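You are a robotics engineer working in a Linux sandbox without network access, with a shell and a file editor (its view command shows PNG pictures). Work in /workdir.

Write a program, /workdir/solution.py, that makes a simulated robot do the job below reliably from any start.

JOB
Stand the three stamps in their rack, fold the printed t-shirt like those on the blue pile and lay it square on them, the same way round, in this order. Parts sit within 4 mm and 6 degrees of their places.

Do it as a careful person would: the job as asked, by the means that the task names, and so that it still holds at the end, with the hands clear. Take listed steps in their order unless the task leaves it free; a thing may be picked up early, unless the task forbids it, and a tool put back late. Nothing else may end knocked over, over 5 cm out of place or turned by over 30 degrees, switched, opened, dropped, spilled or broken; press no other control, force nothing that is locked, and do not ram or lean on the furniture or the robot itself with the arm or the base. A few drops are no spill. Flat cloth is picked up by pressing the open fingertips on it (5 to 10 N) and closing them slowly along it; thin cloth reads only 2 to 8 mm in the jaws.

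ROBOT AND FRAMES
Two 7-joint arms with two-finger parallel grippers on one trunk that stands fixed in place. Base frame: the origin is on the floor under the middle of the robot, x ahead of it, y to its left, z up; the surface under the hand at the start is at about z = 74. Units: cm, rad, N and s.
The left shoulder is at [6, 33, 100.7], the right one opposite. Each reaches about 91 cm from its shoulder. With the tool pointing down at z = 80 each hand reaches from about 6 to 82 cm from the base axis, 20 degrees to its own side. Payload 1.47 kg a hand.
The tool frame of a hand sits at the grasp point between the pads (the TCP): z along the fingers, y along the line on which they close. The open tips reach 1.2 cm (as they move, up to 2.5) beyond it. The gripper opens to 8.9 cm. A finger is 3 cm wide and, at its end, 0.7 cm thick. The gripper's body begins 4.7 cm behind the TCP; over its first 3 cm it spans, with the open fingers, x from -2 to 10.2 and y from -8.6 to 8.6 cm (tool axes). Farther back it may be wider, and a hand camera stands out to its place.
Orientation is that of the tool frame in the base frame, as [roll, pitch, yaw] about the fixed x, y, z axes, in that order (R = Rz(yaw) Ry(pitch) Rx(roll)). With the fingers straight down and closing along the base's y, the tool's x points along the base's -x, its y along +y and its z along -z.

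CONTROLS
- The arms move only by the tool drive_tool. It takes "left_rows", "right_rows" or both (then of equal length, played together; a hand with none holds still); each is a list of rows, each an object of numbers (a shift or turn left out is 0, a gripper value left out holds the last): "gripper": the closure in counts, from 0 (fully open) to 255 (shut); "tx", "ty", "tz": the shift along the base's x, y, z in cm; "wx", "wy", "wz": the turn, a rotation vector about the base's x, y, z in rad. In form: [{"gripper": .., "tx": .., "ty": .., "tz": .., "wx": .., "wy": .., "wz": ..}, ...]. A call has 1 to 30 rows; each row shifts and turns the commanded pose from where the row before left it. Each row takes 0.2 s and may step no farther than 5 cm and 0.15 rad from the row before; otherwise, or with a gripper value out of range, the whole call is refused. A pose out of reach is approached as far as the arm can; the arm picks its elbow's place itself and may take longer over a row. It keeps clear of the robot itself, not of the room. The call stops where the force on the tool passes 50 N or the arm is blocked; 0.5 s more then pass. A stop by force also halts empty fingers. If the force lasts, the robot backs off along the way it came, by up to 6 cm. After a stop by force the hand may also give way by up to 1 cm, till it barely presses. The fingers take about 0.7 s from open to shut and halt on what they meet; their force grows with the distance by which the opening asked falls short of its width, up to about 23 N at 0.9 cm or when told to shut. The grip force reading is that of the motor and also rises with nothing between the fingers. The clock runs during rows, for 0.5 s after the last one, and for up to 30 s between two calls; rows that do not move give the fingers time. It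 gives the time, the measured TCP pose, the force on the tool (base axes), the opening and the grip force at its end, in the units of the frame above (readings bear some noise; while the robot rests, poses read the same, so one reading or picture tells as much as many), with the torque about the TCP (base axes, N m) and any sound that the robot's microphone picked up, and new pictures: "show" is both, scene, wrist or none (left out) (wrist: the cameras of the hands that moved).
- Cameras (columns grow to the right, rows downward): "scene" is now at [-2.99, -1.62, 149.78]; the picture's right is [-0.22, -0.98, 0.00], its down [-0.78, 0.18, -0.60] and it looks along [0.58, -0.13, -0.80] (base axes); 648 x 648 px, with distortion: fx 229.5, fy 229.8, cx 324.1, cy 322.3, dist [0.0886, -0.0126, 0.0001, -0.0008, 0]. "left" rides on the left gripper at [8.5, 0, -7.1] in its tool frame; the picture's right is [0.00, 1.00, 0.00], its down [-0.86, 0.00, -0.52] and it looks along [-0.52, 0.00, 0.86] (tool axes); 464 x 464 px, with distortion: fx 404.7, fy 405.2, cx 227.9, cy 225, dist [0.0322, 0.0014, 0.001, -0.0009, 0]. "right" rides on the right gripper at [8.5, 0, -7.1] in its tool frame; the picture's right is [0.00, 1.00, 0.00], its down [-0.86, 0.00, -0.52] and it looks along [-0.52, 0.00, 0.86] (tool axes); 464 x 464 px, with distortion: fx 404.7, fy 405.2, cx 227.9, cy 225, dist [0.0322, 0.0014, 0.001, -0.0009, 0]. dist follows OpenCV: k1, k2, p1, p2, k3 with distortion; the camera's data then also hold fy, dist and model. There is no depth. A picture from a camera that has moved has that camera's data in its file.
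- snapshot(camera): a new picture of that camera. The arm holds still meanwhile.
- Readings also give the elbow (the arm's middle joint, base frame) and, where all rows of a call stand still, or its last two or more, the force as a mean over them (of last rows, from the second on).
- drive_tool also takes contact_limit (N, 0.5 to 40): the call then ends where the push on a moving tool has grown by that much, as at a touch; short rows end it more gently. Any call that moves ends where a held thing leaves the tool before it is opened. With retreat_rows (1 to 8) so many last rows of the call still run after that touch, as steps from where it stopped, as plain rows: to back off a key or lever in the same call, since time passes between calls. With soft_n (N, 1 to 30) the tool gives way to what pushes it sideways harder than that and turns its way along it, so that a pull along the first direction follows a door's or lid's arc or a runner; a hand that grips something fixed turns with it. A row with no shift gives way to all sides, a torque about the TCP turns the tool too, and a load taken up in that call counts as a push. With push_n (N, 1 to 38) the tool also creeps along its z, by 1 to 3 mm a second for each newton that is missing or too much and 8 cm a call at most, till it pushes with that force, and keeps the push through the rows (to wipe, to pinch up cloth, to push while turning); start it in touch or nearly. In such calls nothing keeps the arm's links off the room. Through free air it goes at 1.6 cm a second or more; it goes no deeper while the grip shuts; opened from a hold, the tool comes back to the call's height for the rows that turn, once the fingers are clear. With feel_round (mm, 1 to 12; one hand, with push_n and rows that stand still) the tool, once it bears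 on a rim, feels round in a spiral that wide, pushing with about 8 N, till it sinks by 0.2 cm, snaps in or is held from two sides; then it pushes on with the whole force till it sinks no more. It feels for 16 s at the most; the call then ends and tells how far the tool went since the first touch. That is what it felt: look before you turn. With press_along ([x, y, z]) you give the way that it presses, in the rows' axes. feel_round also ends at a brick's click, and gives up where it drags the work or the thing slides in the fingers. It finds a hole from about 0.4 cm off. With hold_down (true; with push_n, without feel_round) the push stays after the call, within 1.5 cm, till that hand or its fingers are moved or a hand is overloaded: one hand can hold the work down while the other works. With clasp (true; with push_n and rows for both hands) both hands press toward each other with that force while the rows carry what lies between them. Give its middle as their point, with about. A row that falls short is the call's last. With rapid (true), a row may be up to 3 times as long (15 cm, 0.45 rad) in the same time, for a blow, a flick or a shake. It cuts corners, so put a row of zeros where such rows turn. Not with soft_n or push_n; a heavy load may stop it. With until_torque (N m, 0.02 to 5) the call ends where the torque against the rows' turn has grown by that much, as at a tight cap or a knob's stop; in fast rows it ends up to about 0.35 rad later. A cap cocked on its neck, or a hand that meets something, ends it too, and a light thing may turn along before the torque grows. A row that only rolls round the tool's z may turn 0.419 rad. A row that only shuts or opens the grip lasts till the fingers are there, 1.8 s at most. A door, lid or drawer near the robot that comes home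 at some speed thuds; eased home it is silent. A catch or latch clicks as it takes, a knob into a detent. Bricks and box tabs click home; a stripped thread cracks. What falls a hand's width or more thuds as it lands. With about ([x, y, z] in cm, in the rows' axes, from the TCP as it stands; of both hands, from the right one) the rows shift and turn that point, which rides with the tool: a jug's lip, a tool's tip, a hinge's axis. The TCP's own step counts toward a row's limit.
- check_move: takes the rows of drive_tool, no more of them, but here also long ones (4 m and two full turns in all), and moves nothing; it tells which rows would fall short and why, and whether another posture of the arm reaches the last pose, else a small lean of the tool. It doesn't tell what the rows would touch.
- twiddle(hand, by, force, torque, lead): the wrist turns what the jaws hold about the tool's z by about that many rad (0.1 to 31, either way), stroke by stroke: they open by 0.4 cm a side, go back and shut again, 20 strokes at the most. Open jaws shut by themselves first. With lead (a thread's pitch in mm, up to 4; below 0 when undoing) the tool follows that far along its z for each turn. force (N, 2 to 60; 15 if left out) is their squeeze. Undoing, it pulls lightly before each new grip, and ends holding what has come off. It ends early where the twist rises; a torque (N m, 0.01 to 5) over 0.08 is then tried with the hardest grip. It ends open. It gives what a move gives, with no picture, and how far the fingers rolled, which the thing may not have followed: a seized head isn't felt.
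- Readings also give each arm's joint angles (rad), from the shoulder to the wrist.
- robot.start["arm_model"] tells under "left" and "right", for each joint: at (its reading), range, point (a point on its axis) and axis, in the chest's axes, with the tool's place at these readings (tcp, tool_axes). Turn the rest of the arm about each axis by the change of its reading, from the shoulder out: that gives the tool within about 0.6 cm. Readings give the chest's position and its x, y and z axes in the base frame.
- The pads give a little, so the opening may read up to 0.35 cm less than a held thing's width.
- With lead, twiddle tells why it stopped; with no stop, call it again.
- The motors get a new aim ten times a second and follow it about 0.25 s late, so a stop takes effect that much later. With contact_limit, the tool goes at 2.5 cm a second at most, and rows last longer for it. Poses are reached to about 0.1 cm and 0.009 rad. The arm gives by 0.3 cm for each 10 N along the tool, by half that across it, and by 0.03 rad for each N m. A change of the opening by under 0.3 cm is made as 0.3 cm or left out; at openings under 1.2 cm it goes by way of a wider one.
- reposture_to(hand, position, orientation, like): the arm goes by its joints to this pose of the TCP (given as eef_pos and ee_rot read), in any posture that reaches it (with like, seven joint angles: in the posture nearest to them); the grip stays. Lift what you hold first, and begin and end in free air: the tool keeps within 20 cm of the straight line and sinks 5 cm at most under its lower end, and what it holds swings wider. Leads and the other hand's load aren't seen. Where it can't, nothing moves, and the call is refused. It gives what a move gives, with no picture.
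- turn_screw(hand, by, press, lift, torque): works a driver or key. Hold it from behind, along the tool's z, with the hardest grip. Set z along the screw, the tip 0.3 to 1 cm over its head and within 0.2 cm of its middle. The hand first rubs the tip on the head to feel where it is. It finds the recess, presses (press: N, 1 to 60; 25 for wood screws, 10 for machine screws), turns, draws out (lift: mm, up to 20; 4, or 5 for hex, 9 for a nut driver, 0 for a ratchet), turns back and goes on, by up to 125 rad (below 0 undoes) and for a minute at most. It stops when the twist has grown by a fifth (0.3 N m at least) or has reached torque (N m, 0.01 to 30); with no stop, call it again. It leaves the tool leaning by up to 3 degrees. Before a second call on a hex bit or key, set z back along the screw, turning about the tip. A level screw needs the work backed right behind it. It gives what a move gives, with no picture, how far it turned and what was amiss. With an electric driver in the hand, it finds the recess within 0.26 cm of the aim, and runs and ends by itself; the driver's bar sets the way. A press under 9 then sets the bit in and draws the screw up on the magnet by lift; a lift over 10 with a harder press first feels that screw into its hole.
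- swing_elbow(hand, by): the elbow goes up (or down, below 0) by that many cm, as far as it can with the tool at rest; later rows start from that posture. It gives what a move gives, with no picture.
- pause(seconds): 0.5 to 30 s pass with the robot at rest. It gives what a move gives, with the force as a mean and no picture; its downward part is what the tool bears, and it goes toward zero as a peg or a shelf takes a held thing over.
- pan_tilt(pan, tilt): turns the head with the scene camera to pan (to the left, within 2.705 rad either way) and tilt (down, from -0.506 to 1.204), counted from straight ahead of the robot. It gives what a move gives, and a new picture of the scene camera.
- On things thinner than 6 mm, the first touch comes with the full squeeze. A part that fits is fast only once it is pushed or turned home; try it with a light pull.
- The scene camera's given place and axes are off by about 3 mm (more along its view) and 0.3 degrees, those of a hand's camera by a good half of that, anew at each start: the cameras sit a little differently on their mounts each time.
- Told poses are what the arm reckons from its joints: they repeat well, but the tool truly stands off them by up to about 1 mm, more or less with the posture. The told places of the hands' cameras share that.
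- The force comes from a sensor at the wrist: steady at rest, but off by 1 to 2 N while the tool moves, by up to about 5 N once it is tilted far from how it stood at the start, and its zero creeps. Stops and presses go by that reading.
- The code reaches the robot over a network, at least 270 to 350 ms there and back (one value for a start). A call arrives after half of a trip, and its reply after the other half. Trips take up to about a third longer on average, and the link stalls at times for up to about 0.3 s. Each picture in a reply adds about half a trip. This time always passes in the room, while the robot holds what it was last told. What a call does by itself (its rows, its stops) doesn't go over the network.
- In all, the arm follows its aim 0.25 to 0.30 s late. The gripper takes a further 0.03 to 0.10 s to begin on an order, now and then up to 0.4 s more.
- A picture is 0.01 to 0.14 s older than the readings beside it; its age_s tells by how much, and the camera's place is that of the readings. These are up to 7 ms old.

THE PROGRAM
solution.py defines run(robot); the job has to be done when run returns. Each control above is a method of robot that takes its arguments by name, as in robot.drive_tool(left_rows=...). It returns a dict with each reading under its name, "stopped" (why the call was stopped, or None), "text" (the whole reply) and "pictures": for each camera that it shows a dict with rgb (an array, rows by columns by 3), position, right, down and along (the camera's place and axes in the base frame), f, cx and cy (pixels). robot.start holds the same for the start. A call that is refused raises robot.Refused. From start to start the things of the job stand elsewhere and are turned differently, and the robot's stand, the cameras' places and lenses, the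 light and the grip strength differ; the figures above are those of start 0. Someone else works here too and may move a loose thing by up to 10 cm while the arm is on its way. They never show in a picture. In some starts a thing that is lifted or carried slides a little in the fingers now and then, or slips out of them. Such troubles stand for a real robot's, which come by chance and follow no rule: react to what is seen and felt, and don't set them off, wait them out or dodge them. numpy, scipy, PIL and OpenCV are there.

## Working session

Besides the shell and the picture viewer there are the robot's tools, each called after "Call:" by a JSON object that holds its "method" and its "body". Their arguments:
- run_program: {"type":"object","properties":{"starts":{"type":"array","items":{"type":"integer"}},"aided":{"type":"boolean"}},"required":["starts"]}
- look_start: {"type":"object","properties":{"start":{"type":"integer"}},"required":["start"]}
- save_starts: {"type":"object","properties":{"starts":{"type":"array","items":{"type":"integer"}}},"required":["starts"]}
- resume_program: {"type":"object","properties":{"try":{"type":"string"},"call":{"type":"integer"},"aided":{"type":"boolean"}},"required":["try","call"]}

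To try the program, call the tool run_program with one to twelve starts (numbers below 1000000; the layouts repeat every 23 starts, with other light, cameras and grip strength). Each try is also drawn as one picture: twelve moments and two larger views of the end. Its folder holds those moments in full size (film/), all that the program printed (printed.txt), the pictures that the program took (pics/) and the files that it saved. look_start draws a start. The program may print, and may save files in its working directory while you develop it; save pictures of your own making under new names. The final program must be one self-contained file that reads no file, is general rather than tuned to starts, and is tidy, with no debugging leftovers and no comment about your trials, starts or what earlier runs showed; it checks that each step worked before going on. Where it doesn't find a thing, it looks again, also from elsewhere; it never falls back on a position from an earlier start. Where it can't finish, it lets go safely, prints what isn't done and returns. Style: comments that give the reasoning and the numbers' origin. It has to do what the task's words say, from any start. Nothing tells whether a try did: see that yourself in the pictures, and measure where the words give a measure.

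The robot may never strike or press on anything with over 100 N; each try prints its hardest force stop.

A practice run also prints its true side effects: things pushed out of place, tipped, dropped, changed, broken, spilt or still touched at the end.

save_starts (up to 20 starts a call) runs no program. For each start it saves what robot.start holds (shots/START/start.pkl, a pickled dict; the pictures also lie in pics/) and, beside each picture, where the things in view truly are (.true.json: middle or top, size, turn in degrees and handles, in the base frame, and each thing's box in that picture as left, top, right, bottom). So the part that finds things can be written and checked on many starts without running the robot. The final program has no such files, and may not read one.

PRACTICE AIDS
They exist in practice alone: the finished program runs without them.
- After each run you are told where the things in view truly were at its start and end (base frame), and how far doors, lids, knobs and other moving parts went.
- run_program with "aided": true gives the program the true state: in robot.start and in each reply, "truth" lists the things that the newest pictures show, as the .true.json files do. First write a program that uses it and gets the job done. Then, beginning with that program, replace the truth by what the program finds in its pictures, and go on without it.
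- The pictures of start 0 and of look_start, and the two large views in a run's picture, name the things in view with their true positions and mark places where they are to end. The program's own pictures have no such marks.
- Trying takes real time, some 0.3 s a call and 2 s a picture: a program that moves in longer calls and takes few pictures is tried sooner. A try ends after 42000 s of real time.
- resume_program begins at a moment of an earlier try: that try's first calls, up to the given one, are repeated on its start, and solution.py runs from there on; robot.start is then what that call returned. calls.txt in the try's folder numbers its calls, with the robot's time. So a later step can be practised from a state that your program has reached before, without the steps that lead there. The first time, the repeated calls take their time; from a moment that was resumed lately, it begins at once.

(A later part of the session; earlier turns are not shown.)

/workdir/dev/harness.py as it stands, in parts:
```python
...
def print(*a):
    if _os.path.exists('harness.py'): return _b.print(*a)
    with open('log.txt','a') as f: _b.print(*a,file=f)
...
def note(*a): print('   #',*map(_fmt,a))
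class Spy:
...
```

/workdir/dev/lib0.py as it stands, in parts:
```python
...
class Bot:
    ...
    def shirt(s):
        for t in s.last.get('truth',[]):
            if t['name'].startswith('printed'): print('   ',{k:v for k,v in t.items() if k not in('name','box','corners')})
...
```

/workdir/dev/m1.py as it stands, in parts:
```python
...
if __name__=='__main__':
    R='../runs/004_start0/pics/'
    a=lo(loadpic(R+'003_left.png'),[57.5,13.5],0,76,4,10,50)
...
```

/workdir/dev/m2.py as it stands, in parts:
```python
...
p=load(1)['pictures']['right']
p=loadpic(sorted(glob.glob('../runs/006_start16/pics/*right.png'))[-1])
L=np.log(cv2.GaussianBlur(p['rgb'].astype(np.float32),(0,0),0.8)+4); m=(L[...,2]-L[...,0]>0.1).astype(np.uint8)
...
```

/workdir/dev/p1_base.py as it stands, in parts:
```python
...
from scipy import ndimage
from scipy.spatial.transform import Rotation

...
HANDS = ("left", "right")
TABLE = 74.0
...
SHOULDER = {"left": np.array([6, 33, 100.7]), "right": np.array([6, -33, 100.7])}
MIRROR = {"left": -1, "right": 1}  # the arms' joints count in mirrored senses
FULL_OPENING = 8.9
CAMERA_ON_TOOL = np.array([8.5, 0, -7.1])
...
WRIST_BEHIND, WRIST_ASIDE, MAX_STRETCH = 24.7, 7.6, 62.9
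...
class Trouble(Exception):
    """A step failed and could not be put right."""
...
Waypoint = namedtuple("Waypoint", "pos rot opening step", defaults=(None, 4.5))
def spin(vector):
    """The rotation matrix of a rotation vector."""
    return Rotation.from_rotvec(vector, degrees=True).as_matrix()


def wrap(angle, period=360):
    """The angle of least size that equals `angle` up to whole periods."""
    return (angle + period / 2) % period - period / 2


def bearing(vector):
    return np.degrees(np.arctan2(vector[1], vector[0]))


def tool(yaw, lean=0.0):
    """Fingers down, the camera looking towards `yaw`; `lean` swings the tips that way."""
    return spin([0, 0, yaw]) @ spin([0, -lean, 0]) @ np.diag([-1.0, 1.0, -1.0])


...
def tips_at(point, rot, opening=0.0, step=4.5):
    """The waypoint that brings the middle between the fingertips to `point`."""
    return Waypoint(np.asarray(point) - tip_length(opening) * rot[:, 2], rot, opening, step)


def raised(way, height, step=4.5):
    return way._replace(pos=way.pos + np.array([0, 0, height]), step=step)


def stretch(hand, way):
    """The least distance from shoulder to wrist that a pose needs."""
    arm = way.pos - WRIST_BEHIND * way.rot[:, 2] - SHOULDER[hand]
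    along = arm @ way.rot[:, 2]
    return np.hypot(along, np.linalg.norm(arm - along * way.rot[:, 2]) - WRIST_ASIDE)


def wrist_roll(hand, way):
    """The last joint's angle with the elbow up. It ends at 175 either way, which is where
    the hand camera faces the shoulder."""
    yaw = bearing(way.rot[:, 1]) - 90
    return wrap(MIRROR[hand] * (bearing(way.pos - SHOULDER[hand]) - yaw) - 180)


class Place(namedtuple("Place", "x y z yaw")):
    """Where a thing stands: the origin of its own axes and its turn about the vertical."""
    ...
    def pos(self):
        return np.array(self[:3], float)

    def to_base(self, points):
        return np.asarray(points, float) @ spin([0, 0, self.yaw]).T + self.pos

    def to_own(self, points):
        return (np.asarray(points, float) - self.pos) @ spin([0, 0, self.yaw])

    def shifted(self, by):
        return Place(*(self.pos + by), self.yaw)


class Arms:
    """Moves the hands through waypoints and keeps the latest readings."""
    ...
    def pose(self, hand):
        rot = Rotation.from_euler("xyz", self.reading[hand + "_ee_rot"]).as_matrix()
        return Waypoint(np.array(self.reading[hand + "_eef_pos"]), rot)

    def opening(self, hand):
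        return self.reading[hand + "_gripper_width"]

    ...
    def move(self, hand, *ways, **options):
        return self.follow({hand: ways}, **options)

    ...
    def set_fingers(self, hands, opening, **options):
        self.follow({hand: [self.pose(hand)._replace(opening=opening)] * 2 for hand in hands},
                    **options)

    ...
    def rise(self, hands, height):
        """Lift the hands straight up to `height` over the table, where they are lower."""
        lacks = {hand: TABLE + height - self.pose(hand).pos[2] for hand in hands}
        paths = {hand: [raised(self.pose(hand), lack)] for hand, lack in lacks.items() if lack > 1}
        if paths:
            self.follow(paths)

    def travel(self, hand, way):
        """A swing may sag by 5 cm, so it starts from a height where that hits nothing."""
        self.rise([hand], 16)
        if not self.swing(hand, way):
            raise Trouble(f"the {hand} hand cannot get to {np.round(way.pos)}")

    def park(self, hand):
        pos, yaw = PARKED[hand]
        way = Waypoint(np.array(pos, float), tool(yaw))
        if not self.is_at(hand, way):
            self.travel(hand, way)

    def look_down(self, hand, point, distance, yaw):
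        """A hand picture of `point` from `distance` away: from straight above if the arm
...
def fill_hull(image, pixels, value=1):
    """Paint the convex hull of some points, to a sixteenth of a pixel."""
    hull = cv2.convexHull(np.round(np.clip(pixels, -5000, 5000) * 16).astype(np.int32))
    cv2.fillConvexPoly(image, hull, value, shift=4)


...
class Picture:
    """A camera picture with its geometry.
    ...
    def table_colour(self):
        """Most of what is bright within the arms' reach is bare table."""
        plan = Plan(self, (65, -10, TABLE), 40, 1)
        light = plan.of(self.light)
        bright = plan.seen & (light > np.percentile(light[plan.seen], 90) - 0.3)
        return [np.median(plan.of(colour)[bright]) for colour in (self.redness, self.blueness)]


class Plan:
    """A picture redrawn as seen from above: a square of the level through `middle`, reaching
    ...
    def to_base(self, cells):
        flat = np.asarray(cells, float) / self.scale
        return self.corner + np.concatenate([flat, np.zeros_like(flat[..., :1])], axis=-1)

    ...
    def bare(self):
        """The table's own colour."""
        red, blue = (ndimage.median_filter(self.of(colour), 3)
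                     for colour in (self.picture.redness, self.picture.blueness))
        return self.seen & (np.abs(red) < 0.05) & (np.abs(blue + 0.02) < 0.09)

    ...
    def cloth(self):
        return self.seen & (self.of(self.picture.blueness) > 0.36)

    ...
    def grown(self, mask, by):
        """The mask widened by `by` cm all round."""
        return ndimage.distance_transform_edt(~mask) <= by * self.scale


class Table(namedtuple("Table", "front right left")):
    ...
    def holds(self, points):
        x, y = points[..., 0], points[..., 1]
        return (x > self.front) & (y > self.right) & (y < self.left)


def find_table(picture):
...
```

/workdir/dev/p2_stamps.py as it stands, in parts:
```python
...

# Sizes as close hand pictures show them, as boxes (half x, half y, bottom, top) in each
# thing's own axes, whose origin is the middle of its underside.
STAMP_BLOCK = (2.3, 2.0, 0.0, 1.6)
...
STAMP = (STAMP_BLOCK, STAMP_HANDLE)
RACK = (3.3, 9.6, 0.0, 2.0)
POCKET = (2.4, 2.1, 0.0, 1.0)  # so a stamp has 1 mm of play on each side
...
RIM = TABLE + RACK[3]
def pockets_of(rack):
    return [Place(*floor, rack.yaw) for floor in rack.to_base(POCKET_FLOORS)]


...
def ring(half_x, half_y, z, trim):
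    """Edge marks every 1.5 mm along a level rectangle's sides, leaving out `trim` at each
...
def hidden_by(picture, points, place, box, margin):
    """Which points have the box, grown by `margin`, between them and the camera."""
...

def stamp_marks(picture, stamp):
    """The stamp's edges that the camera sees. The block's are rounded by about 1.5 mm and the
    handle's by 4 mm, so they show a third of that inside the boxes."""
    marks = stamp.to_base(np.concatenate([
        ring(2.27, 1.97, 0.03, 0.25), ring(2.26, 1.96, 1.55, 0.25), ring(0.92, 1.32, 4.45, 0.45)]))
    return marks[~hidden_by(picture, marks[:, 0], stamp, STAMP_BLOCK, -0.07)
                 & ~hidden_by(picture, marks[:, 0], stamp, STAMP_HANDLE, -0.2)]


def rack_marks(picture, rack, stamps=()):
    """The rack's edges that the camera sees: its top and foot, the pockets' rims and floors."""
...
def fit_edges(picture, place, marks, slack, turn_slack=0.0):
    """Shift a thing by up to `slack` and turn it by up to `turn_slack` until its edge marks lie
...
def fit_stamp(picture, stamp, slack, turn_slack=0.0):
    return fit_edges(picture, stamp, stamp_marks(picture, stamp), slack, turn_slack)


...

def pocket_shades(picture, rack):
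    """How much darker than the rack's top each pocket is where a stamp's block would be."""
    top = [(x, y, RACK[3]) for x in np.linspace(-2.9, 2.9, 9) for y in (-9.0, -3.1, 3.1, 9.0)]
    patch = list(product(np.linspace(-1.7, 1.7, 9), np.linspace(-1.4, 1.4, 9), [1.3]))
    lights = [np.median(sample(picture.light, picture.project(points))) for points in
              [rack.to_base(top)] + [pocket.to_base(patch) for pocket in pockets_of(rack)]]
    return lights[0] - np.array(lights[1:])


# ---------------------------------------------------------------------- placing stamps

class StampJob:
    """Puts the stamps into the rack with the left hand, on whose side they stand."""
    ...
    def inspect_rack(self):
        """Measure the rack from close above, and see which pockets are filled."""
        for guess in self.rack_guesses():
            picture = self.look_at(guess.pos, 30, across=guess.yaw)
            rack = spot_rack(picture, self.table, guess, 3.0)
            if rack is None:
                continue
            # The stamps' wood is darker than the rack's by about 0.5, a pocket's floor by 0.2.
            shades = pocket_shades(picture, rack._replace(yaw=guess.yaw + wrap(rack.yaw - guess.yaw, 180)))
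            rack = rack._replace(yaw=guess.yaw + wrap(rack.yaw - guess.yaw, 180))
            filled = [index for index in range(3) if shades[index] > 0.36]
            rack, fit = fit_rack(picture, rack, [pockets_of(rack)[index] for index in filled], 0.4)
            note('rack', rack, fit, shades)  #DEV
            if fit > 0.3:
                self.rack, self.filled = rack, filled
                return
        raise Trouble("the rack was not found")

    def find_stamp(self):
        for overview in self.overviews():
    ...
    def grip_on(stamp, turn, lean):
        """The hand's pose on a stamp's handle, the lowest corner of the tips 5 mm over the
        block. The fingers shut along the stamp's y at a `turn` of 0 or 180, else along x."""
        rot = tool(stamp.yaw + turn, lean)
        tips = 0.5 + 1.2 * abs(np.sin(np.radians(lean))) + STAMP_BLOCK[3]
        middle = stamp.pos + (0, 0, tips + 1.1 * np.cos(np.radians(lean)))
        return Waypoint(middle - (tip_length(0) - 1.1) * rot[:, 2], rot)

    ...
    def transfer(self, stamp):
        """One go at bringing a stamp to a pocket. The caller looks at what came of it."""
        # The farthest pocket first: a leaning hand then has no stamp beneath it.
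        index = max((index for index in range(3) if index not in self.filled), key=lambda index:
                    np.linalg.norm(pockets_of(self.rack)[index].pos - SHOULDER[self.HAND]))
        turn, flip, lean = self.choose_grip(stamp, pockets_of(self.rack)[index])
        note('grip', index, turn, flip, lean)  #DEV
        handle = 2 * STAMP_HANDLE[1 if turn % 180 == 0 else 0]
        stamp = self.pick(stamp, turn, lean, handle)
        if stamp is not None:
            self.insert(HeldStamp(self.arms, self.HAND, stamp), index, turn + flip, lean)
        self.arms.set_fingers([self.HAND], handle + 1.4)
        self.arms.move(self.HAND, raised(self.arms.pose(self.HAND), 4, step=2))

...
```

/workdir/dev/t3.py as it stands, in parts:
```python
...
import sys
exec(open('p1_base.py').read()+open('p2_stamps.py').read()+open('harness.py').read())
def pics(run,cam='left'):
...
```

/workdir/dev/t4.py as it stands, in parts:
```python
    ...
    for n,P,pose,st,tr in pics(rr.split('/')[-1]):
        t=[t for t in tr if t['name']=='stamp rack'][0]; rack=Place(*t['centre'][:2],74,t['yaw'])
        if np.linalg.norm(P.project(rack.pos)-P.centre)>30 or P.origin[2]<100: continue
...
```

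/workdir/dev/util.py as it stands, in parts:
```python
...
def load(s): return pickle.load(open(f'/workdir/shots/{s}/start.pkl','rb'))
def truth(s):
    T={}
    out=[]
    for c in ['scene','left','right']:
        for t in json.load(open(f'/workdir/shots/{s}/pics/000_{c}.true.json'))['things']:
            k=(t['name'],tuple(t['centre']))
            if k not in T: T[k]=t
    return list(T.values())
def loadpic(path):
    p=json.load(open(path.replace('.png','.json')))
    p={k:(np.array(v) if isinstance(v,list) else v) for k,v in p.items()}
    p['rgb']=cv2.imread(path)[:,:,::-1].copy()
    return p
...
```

```bash
cd /workdir/dev; python3 - <<'E'
s=open('p2_stamps.py').read()
a=s.index('def pocket_shades'); b=s.index('# ---------------------------------------------------------------------- placing')
s=s[:a]+'''def holds_stamp(picture, pocket):
    """A seated stamp shows its handle's top; the grain of an empty floor scores half that."""
    top = pocket.to_base(ring(*STAMP_RINGS[-1]))
    strength = fit_edges(picture, pocket, top, 0.1)[1]
    note('handle', strength)  #DEV
    return strength > 0.34


'''+s[b:]
a=s.index('def stamp_marks'); b=s.index('    return marks[~hidden_by(picture, marks[:, 0], stamp, STAMP_BLOCK')
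s=s[:a]+'''def stamp_marks(picture, stamp):
    """The stamp's edges that the camera sees."""
    marks = stamp.to_base(np.concatenate([ring(*sizes) for sizes in STAMP_RINGS]))
'''+s[b:]
s=s.replace('''RACK = (3.3''','''# Its edges (half x, half y, height, corner): the block's are rounded by about 1.5 mm and the
# handle's by 4 mm, so they show a little inside the boxes.
STAMP_RINGS = ((2.25, 1.95, 0.03, 0.25), (2.26, 1.96, 1.55, 0.25), (0.92, 1.32, 4.45, 0.45))
RACK = (3.3''')
a=s.index("            # The stamps' wood is darker than"); b=s.index('        raise Trouble("the rack was not found")')
s=s[:a]+'''            rack = rack._replace(yaw=guess.yaw + wrap(rack.yaw - guess.yaw, 180))
            stamps = [pockets_of(rack)[index] for index in self.filled]
            rack, fit = fit_edges(picture, rack, rack_marks(picture, rack, stamps), 0.7, 4)
            note('rack', rack, fit)  #DEV
            if fit > 0.4:
                self.rack = rack
                self.filled = [index for index, pocket in enumerate(pockets_of(rack))
                               if holds_stamp(picture, pocket)]
                return
'''+s[b:]
s=s.replace("if fit > 0.3:","if fit > 0.42:")
a=s.index("        stamp = self.pick(stamp, turn, lean, handle)")
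s=s[:a]+'''        held = self.pick(stamp, turn, lean, handle)
        if held and not self.insert(held, index, turn + flip, lean) and held.is_held():
            self.set_down(stamp, turn, lean)
        now = self.arms.pose(self.HAND)._replace(opening=handle + 1.4)
        self.arms.move(self.HAND, now, now, raised(now, 4, step=2), raised(now, 12))

    def pick(self, stamp, turn, lean, handle):
        """Shut the fingers on the handle. Gives the held stamp, or None if it is not there."""
        arms, opening = self.arms, handle + 1.8
        arms.travel(self.HAND, raised(self.grip_on(stamp, turn, lean), 11))
        above = raised(self.grip_on(stamp, turn, lean), self.CARRY, step=1.5)
        arms.move(self.HAND, above._replace(opening=opening), above, show="wrist")
        # The rack will be seen from this same height, so the camera's own error cancels.
        stamp, fit = fit_stamp(arms.picture(self.HAND), stamp, 0.6, 4)
        note('pick', stamp, fit)  #DEV
        if fit < 0.42:
            return None
        grip = self.grip_on(stamp, turn, lean)
        if not arms.move(self.HAND, raised(grip, 3.5), grip, contact_limit=5, show="wrist"):
            return None
        # Someone may have moved it meanwhile.
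        if fit_stamp(arms.picture(self.HAND), stamp, 0.2)[1] < 0.35:
            return None
        arms.move(self.HAND, *[arms.pose(self.HAND)._replace(opening=width)
                               for width in (handle + 0.6, handle - 0.2, 0, 0)], show="wrist")
        if abs(arms.opening(self.HAND) - handle) > 0.35:
            return None
        # Shutting has moved the stamp to the middle between the fingers, and only that way.
        centred, _ = fit_stamp(arms.picture(self.HAND), stamp, 0.5)
        across = grip.rot[:, 1]
        held = HeldStamp(arms, self.HAND, stamp.shifted((centred.pos - stamp.pos) @ across * across))
        note('held', held.offset, (centred.pos - stamp.pos) @ grip.rot, _)  #DEV
        return held

    def carry_to(self, goal):
        """Carry at a level by rows, turning the way round that the wrist allows."""
        start = self.arms.pose(self.HAND)
        turn = bearing(goal.rot[:, 1]) - bearing(start.rot[:, 1])
        by_wrist = MIRROR[self.HAND] * (wrist_roll(self.HAND, start) - wrist_roll(self.HAND, goal))
        turn = by_wrist + wrap(turn - by_wrist)
        lifted = raised(start, goal.pos[2] - start.pos[2], step=1.5)
        path = [Waypoint(lifted.pos + share * (goal.pos - lifted.pos),
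                         spin([0, 0, (share - 1) * turn]) @ goal.rot, step=2.5)
                for share in (1 / 3, 2 / 3, 1)]
        return self.arms.move(self.HAND, lifted, *path, path[-1], show="wrist")

    def insert(self, held, index, turn, lean):
        """Bring the held stamp down into a pocket. False if it is not seated."""
        arms = self.arms
        pockets = pockets_of(self.rack)
        if not self.carry_to(self.grip_on(pockets[index]._replace(z=TABLE + self.CARRY), turn, lean)):
            return False
        picture = arms.picture(self.HAND)
        marks = rack_marks(picture, self.rack, [held.place()] + [pockets[i] for i in self.filled])
        marks = marks[np.linalg.norm(marks[:, 0] - pockets[index].pos, axis=1) < 8]
        pocket, fit = fit_edges(picture, pockets[index], marks, 0.8)
        note('pocket', pocket.pos - pockets[index].pos, fit)  #DEV
        if fit < 0.42 or not held.is_held():
            return False
        hover = held.pose_for(pocket._replace(z=RIM + 0.4))
        for _ in range(7):
            arms.move(self.HAND, hover._replace(step=1.2), hover)
            arms.move(self.HAND, hover, raised(hover, -1.9, step=0.25), contact_limit=4, show="wrist")
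            note('down', held.place().z - pocket.z, arms.pose(self.HAND).pos - hover.pos)  #DEV
            if not held.is_held():
                return False
            if held.place().z < pocket.z + 0.35:
                return arms.reading["stopped"] is not None
            hover = hover._replace(pos=hover.pos - 0.12 * self.side_that_bears(held))
        return False

    def side_that_bears(self, held):
        """Press lightly and read from the torque which side of the stamp lies on the rim.
        Gives -1, 0 or 1 along each of the stamp's level axes, as a vector in the base frame."""
        arms = self.arms
        arms.move(self.HAND, *[arms.pose(self.HAND)] * 5, push_n=5, press_along=[0, 0, -1])
        force = np.array(arms.reading[self.HAND + "_wrist_force"])
        stamp = held.place()
        torque = (100 * np.array(arms.reading[self.HAND + "_ft_torque"])
                  - np.cross(stamp.pos - arms.pose(self.HAND).pos, force))
        touch = stamp.to_own(stamp.pos + np.cross((0, 0, 1), torque) / max(force[2], 1))
        note('bears', touch, force)  #DEV
        return stamp.to_base(np.sign(touch) * (np.abs(touch) > 0.6 * np.abs(touch).max())) - stamp.pos

    def set_down(self, stamp, turn, lean):
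        """Stand the held stamp on bare table, as near as may be to where it came from."""
        plan = Plan(self.arms.picture("scene"), stamp.pos, 25, 2)
        free = plan.points[~plan.grown(~(plan.bare() & self.table.holds(plan.points)), 5)]
        for spot in sorted(free, key=lambda spot: np.linalg.norm(spot - stamp.pos)):
            if stretch(self.HAND, self.grip_on(Place(*spot, stamp.yaw), turn, lean)) < MAX_STRETCH - 1:
                stamp = Place(*spot, stamp.yaw)
                break
        grip = self.grip_on(stamp, turn, lean)
        self.carry_to(raised(grip, self.CARRY))
        self.arms.move(self.HAND, raised(grip, -0.5, step=0.4), contact_limit=4)


class HeldStamp:
    """A stamp that rides with the hand."""

    def __init__(self, arms, hand, stamp):
        self.arms, self.hand = arms, hand
        pose = arms.pose(hand)
        self.opening = arms.opening(hand)
        self.offset = (stamp.pos - pose.pos) @ pose.rot
        # The flat pads have squared the stamp to the fingers.
        self.turn = 90 * round((stamp.yaw - bearing(pose.rot[:, 1])) / 90)

    def is_held(self):
        return abs(self.arms.opening(self.hand) - self.opening) < 0.4

    def place(self):
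        pose = self.arms.pose(self.hand)
        return Place(*(pose.pos + pose.rot @ self.offset), bearing(pose.rot[:, 1]) + self.turn)

    def pose_for(self, goal):
        """The hand's pose that has the stamp at `goal`, or half a turn from it."""
        pose, now = self.arms.pose(self.hand), self.place()
        turn = spin([0, 0, wrap(goal.yaw - now.yaw, 180)])
        return Waypoint(goal.pos + turn @ (pose.pos - now.pos), turn @ pose.rot)
'''
open('p2_stamps.py','w').write(s)
E
cat > p3_see.py <<'E'


# ----------------------------------------------------------------------- seeing shirts

class Shirt:
    """A shirt's outline, folded or not, in its own axes: the origin is the middle of the print,
    x runs towards the collar and y across."""

    def __init__(self, plan, shape, print_middle):
        self.whole = not (plan.grown(shape, 0.5) & ~plan.seen).any()
        self.area = shape.sum() / plan.scale ** 2
        self.middle = plan.points[shape].mean(axis=0)
        rim = plan.points[shape & ~ndimage.binary_erosion(shape)]
        self.place = Place(*print_middle, self.axis_of(rim - print_middle))
        self.points, self.rim = self.place.to_own(plan.points[shape]), self.place.to_own(rim)

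    @staticmethod
    def axis_of(rim):
        """Hem, seams and folds are straight and square to each other, so along the right axes
        the outline's points heap up at a few values."""
        def heaping(yaw):
            counts = [np.histogram(values, 800, (-40, 40))[0].astype(float)
                      for values in (rim @ spin([0, 0, yaw]))[:, :2].T]
            return np.sum(ndimage.gaussian_filter1d(counts, 4) ** 2)
        return max(np.arange(0, 90, 0.25), key=heaping)

    def point_collar(self, yaw):
        """Of the four ways that the axes may point, take the one nearest to `yaw`."""
        turn = 90 * round((yaw - self.place.yaw) / 90)
        self.place = self.place._replace(yaw=self.place.yaw + turn)
        self.points, self.rim = (part @ spin([0, 0, turn]) for part in (self.points, self.rim))
        return self

    def span(self, axis, at, breadth=0.5):
        """Where the cloth begins and ends along an axis, at `at` on the other one."""
        values = self.points[np.abs(self.points[:, 1 - axis] - at) < breadth, axis]
        if not len(values):
            raise Trouble("the t-shirt does not have the shape that it should")
        return values.min(), values.max()

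    @property
    def box(self):
        """The lowest and the highest x and y."""
        return self.points[:, :2].min(axis=0), self.points[:, :2].max(axis=0)

    @property
    def size(self):
        return self.box[1] - self.box[0]


def find_shirts(picture, middle, radius, scale):
    """The blue shapes with a print on them that lie at the level of `middle`, largest first."""
    plan = Plan(picture, middle, radius, scale)
    blue = plan.cloth()
    labels, count = ndimage.label(ndimage.binary_opening(blue))
    shirts = []
    for label in range(1, count + 1):
        shape = labels == label
        if shape.sum() < 150 * plan.scale ** 2:  # half the blue of a folded shirt
            continue
        # On a folded shirt the print reaches the fold, so bridge that gap before filling it in.
        bridged = ndimage.binary_fill_holes(~plan.grown(~plan.grown(shape, 5), 5))
        inner = ~plan.grown(~bridged, 0.5)
        dots = ndimage.gaussian_filter((inner & ~blue).astype(float), 0.7 * plan.scale)
        patches, _ = ndimage.label(dots > 0.3)
        if not patches.any():
            continue
        patch = patches == np.bincount(patches[patches > 0]).argmax()
        if patch.sum() > 60 * plan.scale ** 2:  # half of the print, which is 13 cm across
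            shape = ndimage.binary_fill_holes(shape | (plan.grown(patch, 1.5) & bridged))
            shirts.append(Shirt(plan, shape, plan.points[patch].mean(axis=0)))
    return sorted(shirts, key=lambda shirt: -shirt.area)
E
cat > t5.py <<'E'
from t3 import *
exec(open('p3_see.py').read())
import time
for s in range(0,23,3):
    d=load(s); T=truth(s); t0=time.time(); p=d['pictures']['scene']
    P=Picture(p,Picture(p).table_colour())
    for sh in find_shirts(P,(62,-35,74.4),70,2):
        sh.point_collar(0); note(s,sh.place,sh.area,sh.middle,sh.box,sh.whole,time.time()-t0)
def one(R,f,mid,yaw):
    c=f.split('_')[1]
    P=Picture(loadpic(R+f+'.png'),Picture(loadpic(R+f'000_{c}.png')).table_colour())
    for sh in find_shirts(P,mid,40,6):
        sh.point_collar(yaw); note(f,sh.place,sh.area,sh.middle,sh.box,sh.span(0,0),sh.span(0,8),sh.span(0,-8),sh.span(1,-4))
one('../runs/004_start0/pics/','001_right',(55,-59,78.1),0)
one('../runs/005_start15/pics/','017_right',(55,-10,74.5),0)
one('../runs/006_start16/pics/',sorted(glob.glob('../runs/006_start16/pics/*right.png'))[-1].split('/')[-1][:-4],(55,-15,74.4),-90)
E
python3 t5.py
```

```text
   # 0.0 [65.29, -19.42, 74.4, 0.0] 1494.25 [59.0, -19.34, 74.4] [[-27.79, -25.08], [15.21, 24.92]] 1.0 0.1
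   # 3.0 [60.76, -55.17, 74.4, -3.25] 402.25 [64.5, -54.82, 74.4] [[-7.7, -8.77], [15.02, 9.8]] 1.0 0.09
   # 6.0 [56.92, -60.41, 74.4, -4.0] 396.0 [60.82, -60.15, 74.4] [[-7.29, -8.86], [14.9, 9.8]] 1.0 0.09
   # 12.0 [66.35, -72.28, 74.4, -2.25] 416.0 [70.02, -71.6, 74.4] [[-7.81, -8.75], [15.33, 10.24]] 1.0 0.08
   # 15.0 [59.34, -9.99, 74.4, -0.5] 1499.25 [52.91, -9.78, 74.4] [[-27.97, -24.96], [15.61, 25.05]] 1.0 0.08
   # 18.0 [66.27, -24.66, 74.4, 0.25] 1407.75 [58.06, -23.83, 74.4] [[-28.83, -25.36], [15.25, 25.14]] 1.0 0.12
   # 18.0 [55.42, -66.66, 74.4, -13.0] 406.25 [59.07, -67.02, 74.4] [[-8.02, -8.97], [15.37, 9.81]] 1.0 0.12
   # 017_right [59.86, -7.47, 74.5, -1.75] 1155.75 [53.42, -11.11, 74.5] [[-27.98, -21.24], [16.13, 10.09]] [-27.72, 14.49] [-27.96, 14.75] [-27.64, 14.55] [-16.17, 9.86]
   # 047_right [54.18, -19.45, 74.4, -82.25] 1540.14 [53.42, -14.2, 74.4] [[-27.74, -24.43], [16.48, 25.51]] [-27.6, 15.13] [-27.68, 15.03] [-27.6, 14.99] [-16.48, 16.4]
```

```bash
cd /workdir/dev; python3 - <<'E'
s=open('p3_see.py').read()
a=s.index("        # On a folded shirt the print reaches"); b=s.index("    return sorted(shirts")
s=s[:a]+'''        # On a folded shirt the print reaches the fold, so it is no hole in the blue. Take the
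        # disc within the blue's hull that holds least blue.
        hull = np.zeros(shape.shape, np.uint8)
        fill_hull(hull, np.argwhere(shape)[:, ::-1])
        dots = (hull > 0) & plan.seen & ~blue
        density = ndimage.gaussian_filter(dots.astype(float), PRINT_RADIUS / 2 * plan.scale)
        if density.max() < 0.45:  # the dots cover three quarters of the print
            continue
        middle = plan.points[np.unravel_index(density.argmax(), density.shape)]
        for _ in range(3):
            disc = np.linalg.norm(plan.points - middle, axis=-1) < PRINT_RADIUS + 1
            middle = plan.points[disc & dots].mean(axis=0)
        shirts.append(Shirt(plan, ndimage.binary_fill_holes(shape | (disc & (hull > 0))), middle))
'''+s[b:]
s=s.replace("class Shirt:","PRINT_RADIUS = 6.6\n\n\nclass Shirt:")
open('p3_see.py','w').write(s)
E
python3 t5.py | cut -c1-200 | tail -8
cat > p4_fold.py <<'E'


# ----------------------------------------------------------------------------- folding

class ShirtJob:
    """Folds the t-shirt as it lies, print up, and lays it on the pile."""

    CLOTH = TABLE + 0.4  # top of the flat shirt
    ACROSS = -90  # the shirt's yaw for folding: collar to the right, hem to the left
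    SIDE_PINCH = 3.5
    SIDE_LEAN = 40
    MID_PINCH = 8.5
    MID_LEAN = 45

    def __init__(self, arms, table, rack):
        self.arms, self.table, self.rack = arms, table, rack
        self.shirt = self.pile = None

    def run(self):
        self.find_both()
        self.turn_across()
        for side in (-1, 1):
            self.fold_side(side)
        self.lay_on_pile()

    def find_both(self):
        for hand in HANDS:
            self.arms.park(hand)
        shirts = find_shirts(self.arms.picture("scene"), (62, -30, self.CLOTH), 75, 2)
        self.shirt, self.pile = shirts[:2]
        self.shirt.point_collar(bearing(self.shirt.place.pos - self.shirt.middle))
        self.pile.point_collar(bearing(self.pile.middle - self.pile.place.pos))
        self.pile = self.measure(self.pile.place._replace(z=TABLE + 4.1), 42, 180)
        self.shirt = self.measure(self.shirt.place, 56, -90)

    def measure(self, place, distance=56, yaw=-90):
        self.arms.park("left")
        if self.arms.opening("right") < FULL_OPENING - 0.5:
            self.arms.set_fingers(["right"], FULL_OPENING)
        aim = place.to_base((-1.5 if distance > 50 else 4, 0, 0))
        shirts = find_shirts(self.arms.look_down("right", aim, distance, yaw), aim, 42, 6)
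        shirt = min(shirts, key=lambda shirt: np.linalg.norm(shirt.place.pos - place.pos))
        shirt.point_collar(place.yaw)
        note('shirt', shirt.place, shirt.area, shirt.box, shirt.whole, [shirt.span(1, x) for x in ((-25, -15, -6, 4, 12) if shirt.size[0] > 42 else (-4, 4, 12))])  #DEV
        return shirt

    # Turning

    def turn_across(self):
        for _ in range(4):
            turn = wrap(self.ACROSS - self.shirt.place.yaw)
            if abs(turn) < 7:
                return
            goal = self.next_place(turn / np.ceil(abs(turn) / 52), turn)
            self.slide(goal)
            self.shirt = self.measure(goal)

    def sliding_places(self, goal, count):
        start = self.shirt.place
        pivot = np.array([-5.0, 0, 0])
        places = []
        for share in np.linspace(0, 1, count):
            yaw = start.yaw + share * (goal.yaw - start.yaw)
            middle = (1 - share) * start.to_base(pivot) + share * goal.to_base(pivot)
            places.append(Place(*(middle - spin([0, 0, yaw]) @ pivot), yaw))
        return places

    def next_place(self, turn, whole_turn):
        start, front = self.shirt.place, self.table.front
        final = Place(np.clip(60, front + 18.5, front + 27), -17.0, start.z, self.ACROSS)
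        wanted = self.sliding_places(final, round(whole_turn / turn) + 1)[1]
        obstacles = cKDTree(np.concatenate([self.rack.to_base(ring(*RACK[:2], 0, 0))[:, 0],
                                            self.pile.place.to_base(self.pile.rim)])[:, :2])
        rim = self.shirt.rim[::6]

        def cost(shift):
            swept = np.concatenate([place.to_base(rim) for place
                                    in self.sliding_places(wanted.shifted(shift), 9)[1:]])
            gap = obstacles.query(swept[:, :2], distance_upper_bound=5)[0].min()
            overhang = front - swept[:, 0].min()
            return (np.hypot(1.5 * shift[0], shift[1]) + 6 * max(0, 2.5 - gap)
                    + 6 * max(0, overhang - 7.5))

        shift = min(product(np.arange(-8, 7.0), np.arange(-12, 9.0), [0]), key=cost)
        note('next place', wanted, shift, cost(shift))  #DEV
        return wanted.shifted(shift)

    def pressing_spots(self, places):
        shirt = self.shirt
        grid = np.array(list(product(np.arange(-26, 14.0, 2), np.arange(-16, 17.0, 2), [0])))
        grid = grid[(cKDTree(shirt.points).query(grid)[0] < 0.5) & (cKDTree(shirt.rim).query(grid)[0] > 4.5)]
        tracks = np.stack([place.to_base(grid) for place in places], axis=1)
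        usable = {hand: [index for index, track in enumerate(tracks)
                         if track[:, 0].min() > self.table.front + 5
                         and all(stretch(hand, tips_at(spot, tool(0))) < MAX_STRETCH - 0.5 for spot in track)]
                  for hand in HANDS}
        from_rim = np.linalg.norm(grid[:, None] - shirt.rim[::10], axis=-1)

        def cost(pair):
            left, right = tracks[pair[0]], tracks[pair[1]]
            gaps = [np.linalg.norm((spot[:, None] - np.linspace(SHOULDER[hand], other, 12, axis=1))[..., :2], axis=-1).min()
                    for spot, hand, other in ((left, "right", right), (right, "left", left))]
            return np.mean(from_rim[list(pair)].min(axis=0) ** 3) ** (1 / 3) + 10 * max(0, 21 - min(gaps))

        pair = min(product(usable["left"], usable["right"]), key=cost)
        note('spots', grid[list(pair)], cost(pair))  #DEV
        return dict(zip(HANDS, grid[list(pair)]))

    def slide(self, goal):
        arms = self.arms
        places = self.sliding_places(goal, 7)
        spots = self.pressing_spots(places[::2])
        paths = {hand: [tips_at(place.to_base(spot), tool(180 + place.yaw - places[3].yaw), 7.0, 1.9)
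                        for place in places] for hand, spot in spots.items()}
        self.come_down_on({hand: path[0] for hand, path in paths.items()})
        arms.follow({hand: [raised(way, arms.pose(hand).pos[2] - way.pos[2], way.step)
                            for way in [path[0]] * 4 + path[1:]] for hand, path in paths.items()}, push_n=4)
        arms.rise(HANDS, 16)

    def come_down_on(self, ways):
        for hand in ("right", "left"):
            if hand in ways:
                self.arms.travel(hand, raised(ways[hand], 14))
        self.arms.follow({hand: [raised(way, 2.5), raised(way, 0.25, step=1.2)] for hand, way in ways.items()})

    def pinch(self, ways):
        arms = self.arms
        self.come_down_on(ways)
        opening = max(way.opening for way in ways.values())
        widths = [opening] * 3 + list(np.linspace(opening, 0, int(opening / 0.45) + 1)[1:]) + [0]
        arms.follow({hand: [arms.pose(hand)._replace(opening=width) for width in widths] for hand in ways}, push_n=7, show="wrist")

    def fold_side(self, side):
        arms, shirt = self.arms, self.shirt
        line = side * (self.pile.size[1] / 2 - 0.5)
        line = side * 8.9
        hem, shoulder = shirt.span(0, line)
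        spots = {"left": shirt.place.to_base((hem + 2.8, line, 0)), "right": shirt.place.to_base((shoulder - 2.8, line, 0))}
        rots = {"left": tool(shirt.place.yaw + 180), "right": tool(shirt.place.yaw)}
        outward = spin([0, 0, shirt.place.yaw]) @ [0, side, 0]
        self.pinch({hand: tips_at(spots[hand], rots[hand], self.SIDE_PINCH) for hand in HANDS})

        def follow(*corners):
            arms.follow({hand: [tips_at(spots[hand] + out * outward + (0, 0, up),
                                        spin(lean * np.cross((0, 0, 1), outward)) @ rots[hand], opening, step)
                                for out, up, lean, opening, step in corners] for hand in HANDS}, show="both")
            show_truth(arms)  #DEV
        lean = self.SIDE_LEAN if side < 0 else 0
        top = 17.3 - self.SIDE_PINCH / 2
        end = 2.0 if side < 0 else 0.5
        follow((-0.5, 2, 0, 0, 1), (-3, 8, 0, 0, 2.2), (-8, 13, 0, 0, 2.5), (-12, top, 0, 0, 2.5), (-13, top, 0, 0, 1))
        follow((-9, top - 1.3, 0, 0, 2.2), (-4.5, 11, lean / 4, 0, 2), (-1, 6.5, lean / 2, 0, 2), (end - 0.3, 2.5, lean, 0, 1.5), (end, 0.9, lean, 0, 1))
        back = np.tan(np.radians(lean))
        follow((end, 0.9, lean, 2.2, 1), (end + 3 * back, 3.9, lean, 2.2, 1.5), (end + 6 * back, 14, 0, 2.2, 4))
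        self.shirt = self.measure(shirt.place._replace(z=TABLE + 0.8))

    def lay_on_pile(self):
        arms, shirt, pile = self.arms, self.shirt, self.pile
        fold = shirt.box[0][0] + 21.3
        spot = shirt.place.to_base((fold, np.mean(shirt.span(1, fold)), 0))
        spot[2] = TABLE + 0.9
        rot = tool(shirt.place.yaw + 180)
        arms.travel("left", Waypoint(np.array([spot[0] - 12, spot[1] + 33, 97]), tool(-70, 35), FULL_OPENING))  #DEV
        self.pinch({"right": tips_at(spot, rot, self.MID_PINCH)})

        def follow(*ways):
            arms.move("right", *ways, show="both")
            show_truth(arms)  #DEV
        hang = 23.2 - self.MID_PINCH / 2
        high = pile.place.z + hang + 2.5
        follow(tips_at(spot + (0, 0, 2), rot, 0, 1), tips_at((*spot[:2], high), rot, 0, 2.2))
        arms.picture("left")  #DEV
        near, far = pile.box[0][0], pile.box[1][0]
        middle = np.mean(pile.span(1, 4))

        def over_pile(x, up, lean, opening=0, step=1.8):
            return tips_at(pile.place.to_base((x, middle, up)), tool(pile.place.yaw + 180, -lean), opening, step)
        lean = self.MID_LEAN
        first = next(l for l in range(0, 50, 5) if stretch("right", over_pile(far - 1, hang + 2.5, l)) < MAX_STRETCH - 1)
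        follow(over_pile(far - 1, hang + 2.5, first, step=3))
        arc = [over_pile(far - 1 - (far - 1 - near - 3) * np.sin(np.radians(a)), 1.2 + (hang - 1.7) * np.cos(np.radians(a)),
                         first + (lean - first) * a / 90) for a in (0, 20, 40, 60, 75, 90)]
        follow(*arc[:3])
        follow(*arc[3:])
        back = np.tan(np.radians(lean))
        follow(over_pile(near + 3, 1.2, lean, 1.5), over_pile(near + 3, 1.6, lean, 3), over_pile(near + 3 - 5 * back, 6.6, lean, 3, 1.5), over_pile(near + 3 - 7 * back, 16, 0, 3, 4))
        self.measure(pile.place._replace(z=pile.place.z + 2), 42, 180)
E
sed -i 's/^from scipy.spatial.transform/from scipy.spatial import cKDTree\nfrom scipy.spatial.transform/' p1_base.py
cat >> harness.py <<'E'
def show_truth(arms):
    for t in arms.robot.truth or []:
        if t['name'].startswith('printed'): print('   T',t['centre'],t['top_z'],t['own_corners'],t['neck'],t['lies_open'],{k:v for k,v in t.items() if k not in('name','box','corners','centre','top_z','own_corners','neck','lies_open')})
def side_views(arms,place,yaws=(90,180,270)):
    for y in yaws:
        try:
            rot=tool(place.yaw+y,12 if y!=180 else -8); aim=place.to_base((4,0,1)); view=rot@[-.52,0,.86]
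            arms.travel('right',Waypoint(aim-34*view-rot@CAMERA_ON_TOOL,rot)); arms.picture('right')
        except Trouble as e: print(e)
E
cat > e5.py <<'E'
VAR={43.52:(3.5,40,8.5,45),43.8:(2.5,0,5,45),43.85:(3.5,0,6.5,20),49.49:(2.5,40,3.5,45),56.43:(4.5,30,8.5,55),38.06:(1.8,20,5,0)}
def run(robot):
    robot=Spy(robot)
    arms=Arms(robot)
    J=ShirtJob; J.SIDE_PINCH,J.SIDE_LEAN,J.MID_PINCH,J.MID_LEAN=VAR[min(VAR,key=lambda k:abs(k-robot.start['left_eef_pos'][0]))]
    for h in HANDS: arms.park(h)
    arms.reading=robot.pan_tilt(pan=-0.15,tilt=0.93)
    table=find_table(arms.picture('scene')); note('table',table)
    sj=StampJob(arms,table)
    try: sj.run()
    except Trouble as e: print('TROUBLE',e)
    print('SHIRT')
    j=ShirtJob(arms,table,sj.rack); j.run()
    side_views(arms,j.pile.place,(70,290))
E
cat > mock.py <<'E'
# kinematic mock: replays saved pictures to catch plain coding errors in the shirt part
from util import *
import sys,copy
exec(''.join(open(f).read() for f in ('p1_base.py','p2_stamps.py','p3_see.py','p4_fold.py','harness.py')))
class Fake:
    class Refused(Exception): pass
    truth=None
    def __init__(s,n): s.start=load(n); s.st={k:v for k,v in s.start.items() if k!='pictures'}; s.worst=0
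    def rep(s): return dict(s.st,pictures={},text='',stopped=None)
    def chk(s,h):
        w=Waypoint(np.array(s.st[h+'_eef_pos']),Rotation.from_euler('xyz',s.st[h+'_ee_rot']).as_matrix())
        if stretch(h,w)>63.2 or abs(wrist_roll(h,w))>160: print('   !!',h,w.pos.round(1),round(stretch(h,w),1),round(wrist_roll(h,w)))
    def drive_tool(s,**k):
        for h in HANDS:
            for r in k.get(h+'_rows',[]):
                s.st[h+'_eef_pos']=np.add(s.st[h+'_eef_pos'],[r['tx'],r['ty'],r['tz']])
                s.st[h+'_ee_rot']=(Rotation.from_rotvec([r['wx'],r['wy'],r['wz']])*Rotation.from_euler('xyz',s.st[h+'_ee_rot'])).as_euler('xyz')
                if 'gripper' in r: s.st[h+'_gripper_width']=max(.35,8.9*(1-r['gripper']/255))
                s.chk(h)
        return s.rep()
    def check_move(s,**k): return {'text':''}
    def reposture_to(s,hand,position,orientation,like): s.st[hand+'_eef_pos']=position; s.st[hand+'_ee_rot']=orientation; s.chk(hand); return s.rep()
    def snapshot(s,camera): return {'pictures':{camera:s.start['pictures'][camera]}}
P=Picture(loadpic(sorted(glob.glob('../runs/006_start16/pics/*right.png'))[-1]),Picture(load(16)['pictures']['right']).table_colour())
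FLAT=find_shirts(P,(55,-15,74.4),40,6)[0].point_collar(-90)
for n in map(int,sys.argv[1:]):
    print('start',n); f=Fake(n); arms=Arms(f); T=truth(n); sc=arms.picture('scene'); f.start=load(n); tb=find_table(sc)
    t=[t for t in T if t['name']=='stamp rack'][0]; c=[t for t in T if t['name'].startswith('printed')][0]['centre']
    j=ShirtJob(arms,tb,Place(*t['centre'][:2],74,t['yaw']))
    j.pile=[s for s in find_shirts(sc,(60,-40,78.1),70,2) if s.middle[1]<c[1]-25][0].point_collar(0)
    def measure(place,*a,**k):
        s=copy.copy(FLAT); s.place=place; return s
    j.measure=measure; j.shirt=measure(Place(c[0]+4.6,c[1],74.4,0)); j.find_both=lambda:None
    j.run()
E
time python3 mock.py 0 13 14 1 11 8 2 12 2>&1 | cut -c1-150
```

```text
   # 15.0 [40.59, -53.04, 74.4, 14.75] 402.25 [44.77, -51.26, 74.4] [[-6.41, -8.97], [16.01, 10.14]] 1.0 0.15
   # 18.0 [65.92, -24.71, 74.4, 0.0] 1400.5 [57.97, -23.83, 74.4] [[-28.42, -25.29], [15.58, 25.21]] 1.0 0.14
   # 18.0 [55.31, -66.62, 74.4, -12.75] 407.75 [59.03, -67.01, 74.4] [[-7.91, -9.0], [15.47, 9.75]] 1.0 0.14
   # 21.0 [66.95, -19.57, 74.4, 0.25] 1444.5 [58.72, -20.09, 74.4] [[-29.02, -25.45], [13.51, 25.05]] 1.0 0.14
   # 21.0 [49.54, -59.77, 74.4, 5.0] 413.75 [53.69, -58.78, 74.4] [[-7.03, -9.13], [15.75, 10.21]] 1.0 0.14
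   # 001_right [49.46, -58.67, 78.1, -1.75] 343.28 [53.99, -58.95, 78.1] [[-5.82, -8.99], [15.24, 8.72]] [-5.81, 14.06] [-4.85, 13.82] [-5.22, 13.78] [-8.3, 7.9]
   # 017_right [59.86, -7.47, 74.5, -1.75] 1155.75 [53.42, -11.11, 74.5] [[-27.98, -21.23], [16.13, 10.1]] [-27.72, 14.49] [-27.97, 14.75] [-27.64, 14.54] [-16.17, 9.87]
   # 047_right [54.19, -19.45, 74.4, -82.25] 1540.14 [53.42, -14.2, 74.4] [[-27.74, -24.44], [16.49, 25.51]] [-27.6, 15.14] [-27.67, 15.04] [-27.6, 15.0] [-16.49, 16.39]
start 0
   # next place [63.29, -19.54, 74.4, -45.0] [0.0, -6.0, 0.0] 13.85
   # spots [[-14.0, 10.0, 0.0], [8.0, -10.0, 0.0]] 17.46
   # next place [59.8, -17.0, 74.4, -90.0] [0.0, 0.0, 0.0] 14.78
   # spots [[-20.0, 6.0, 0.0], [6.0, 4.0, 0.0]] 16.75
start 13
   # next place [63.39, -24.54, 74.4, -45.0] [0.0, 0.0, 0.0] 0.0
   # spots [[-14.0, 10.0, 0.0], [6.0, -16.0, 0.0]] 18.33
   !! left [ 50.7 -20.   90.2] 63.3 72
   !! left [ 50.7 -20.   90.2] 63.3 72
   !! left [ 50.7 -20.   90.2] 63.3 72
   # next place [60.0, -17.0, 74.4, -90.0] [0.0, -8.0, 0.0] 8.0
   # spots [[-22.0, 6.0, 0.0], [6.0, 4.0, 0.0]] 16.77
   !! left [66.  -3.  86.6] 63.3 8
   !! left [66. -3. 90.] 63.9 8
   !! left [68.9 -0.1 91.2] 65.3 -62
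   !! left [68.9 -0.1 91.2] 65.3 -62
   !! left [68.9 -0.1 91.2] 65.3 -62
   !! left [68.9 -0.1 87.3] 64.5 -62
   !! left [68.9 -0.1 83.5] 63.9 -62
   !! left [68.9 -0.1 79.7] 63.6 -62
   !! left [68.9 -0.1 78.5] 63.5 -62
   !! left [68.9 -0.1 77.4] 63.5 -62
   !! left [68.9 -0.1 77.4] 63.5 -62
   !! left [68.9 -0.1 77.4] 63.5 -62
   !! left [68.9 -0.1 77.4] 63.5 -62
   !! left [68.9 -0.1 77.4] 63.5 -62
   !! left [68.9 -0.1 77.4] 63.5 -62
   !! left [68.9 -0.1 77.4] 63.5 -62
   !! left [68.9 -0.1 77.4] 63.5 -62
   !! left [68.9 -0.1 77.4] 63.5 -62
   !! left [68.9 -0.1 77.4] 63.5 -62
   !! left [68.9 -0.1 77.4] 63.5 -62
   !! left [68.9 -0.1 77.4] 63.5 -62
   !! left [68.6 -0.1 78.3] 63.3 -62
   !! left [68.3 -0.1 82.4] 63.3 -62
   !! left [68.7 -0.1 81. ] 63.5 -62
   !! left [69.1 -0.1 79.7] 63.8 -62
   !! left [69.3 -0.1 78.9] 63.9 -62
   !! left [69.4 -0.1 78.1] 64.0 -62
   !! left [69.4 -0.1 78.1] 64.0 -62
   !! left [69.4 -0.1 79.6] 64.0 -62
   !! left [69.4 -0.1 81.1] 64.1 -62
   !! left [69.4 -0.1 84.4] 64.5 -62
   !! left [69.4 -0.1 87.8] 65.0 -62
   !! left [69.4 -0.1 91.2] 65.7 -62
start 14
   # next place [68.54, -24.54, 74.4, -45.0] [0.0, 0.0, 0.0] 0.0
Traceback (most recent call last):
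  File "/workdir/dev/mock.py", line 34, in <module>
    j.run()
    ~~~~~^^
  File "<string>", line 888, in run
  File "<string>", line 922, in turn_across
  File "<string>", line 979, in slide
  File "<string>", line 972, in pressing_spots
ValueError: min() iterable argument is empty
real	0m3.292s
user	0m3.426s
sys	0m0.066s
```

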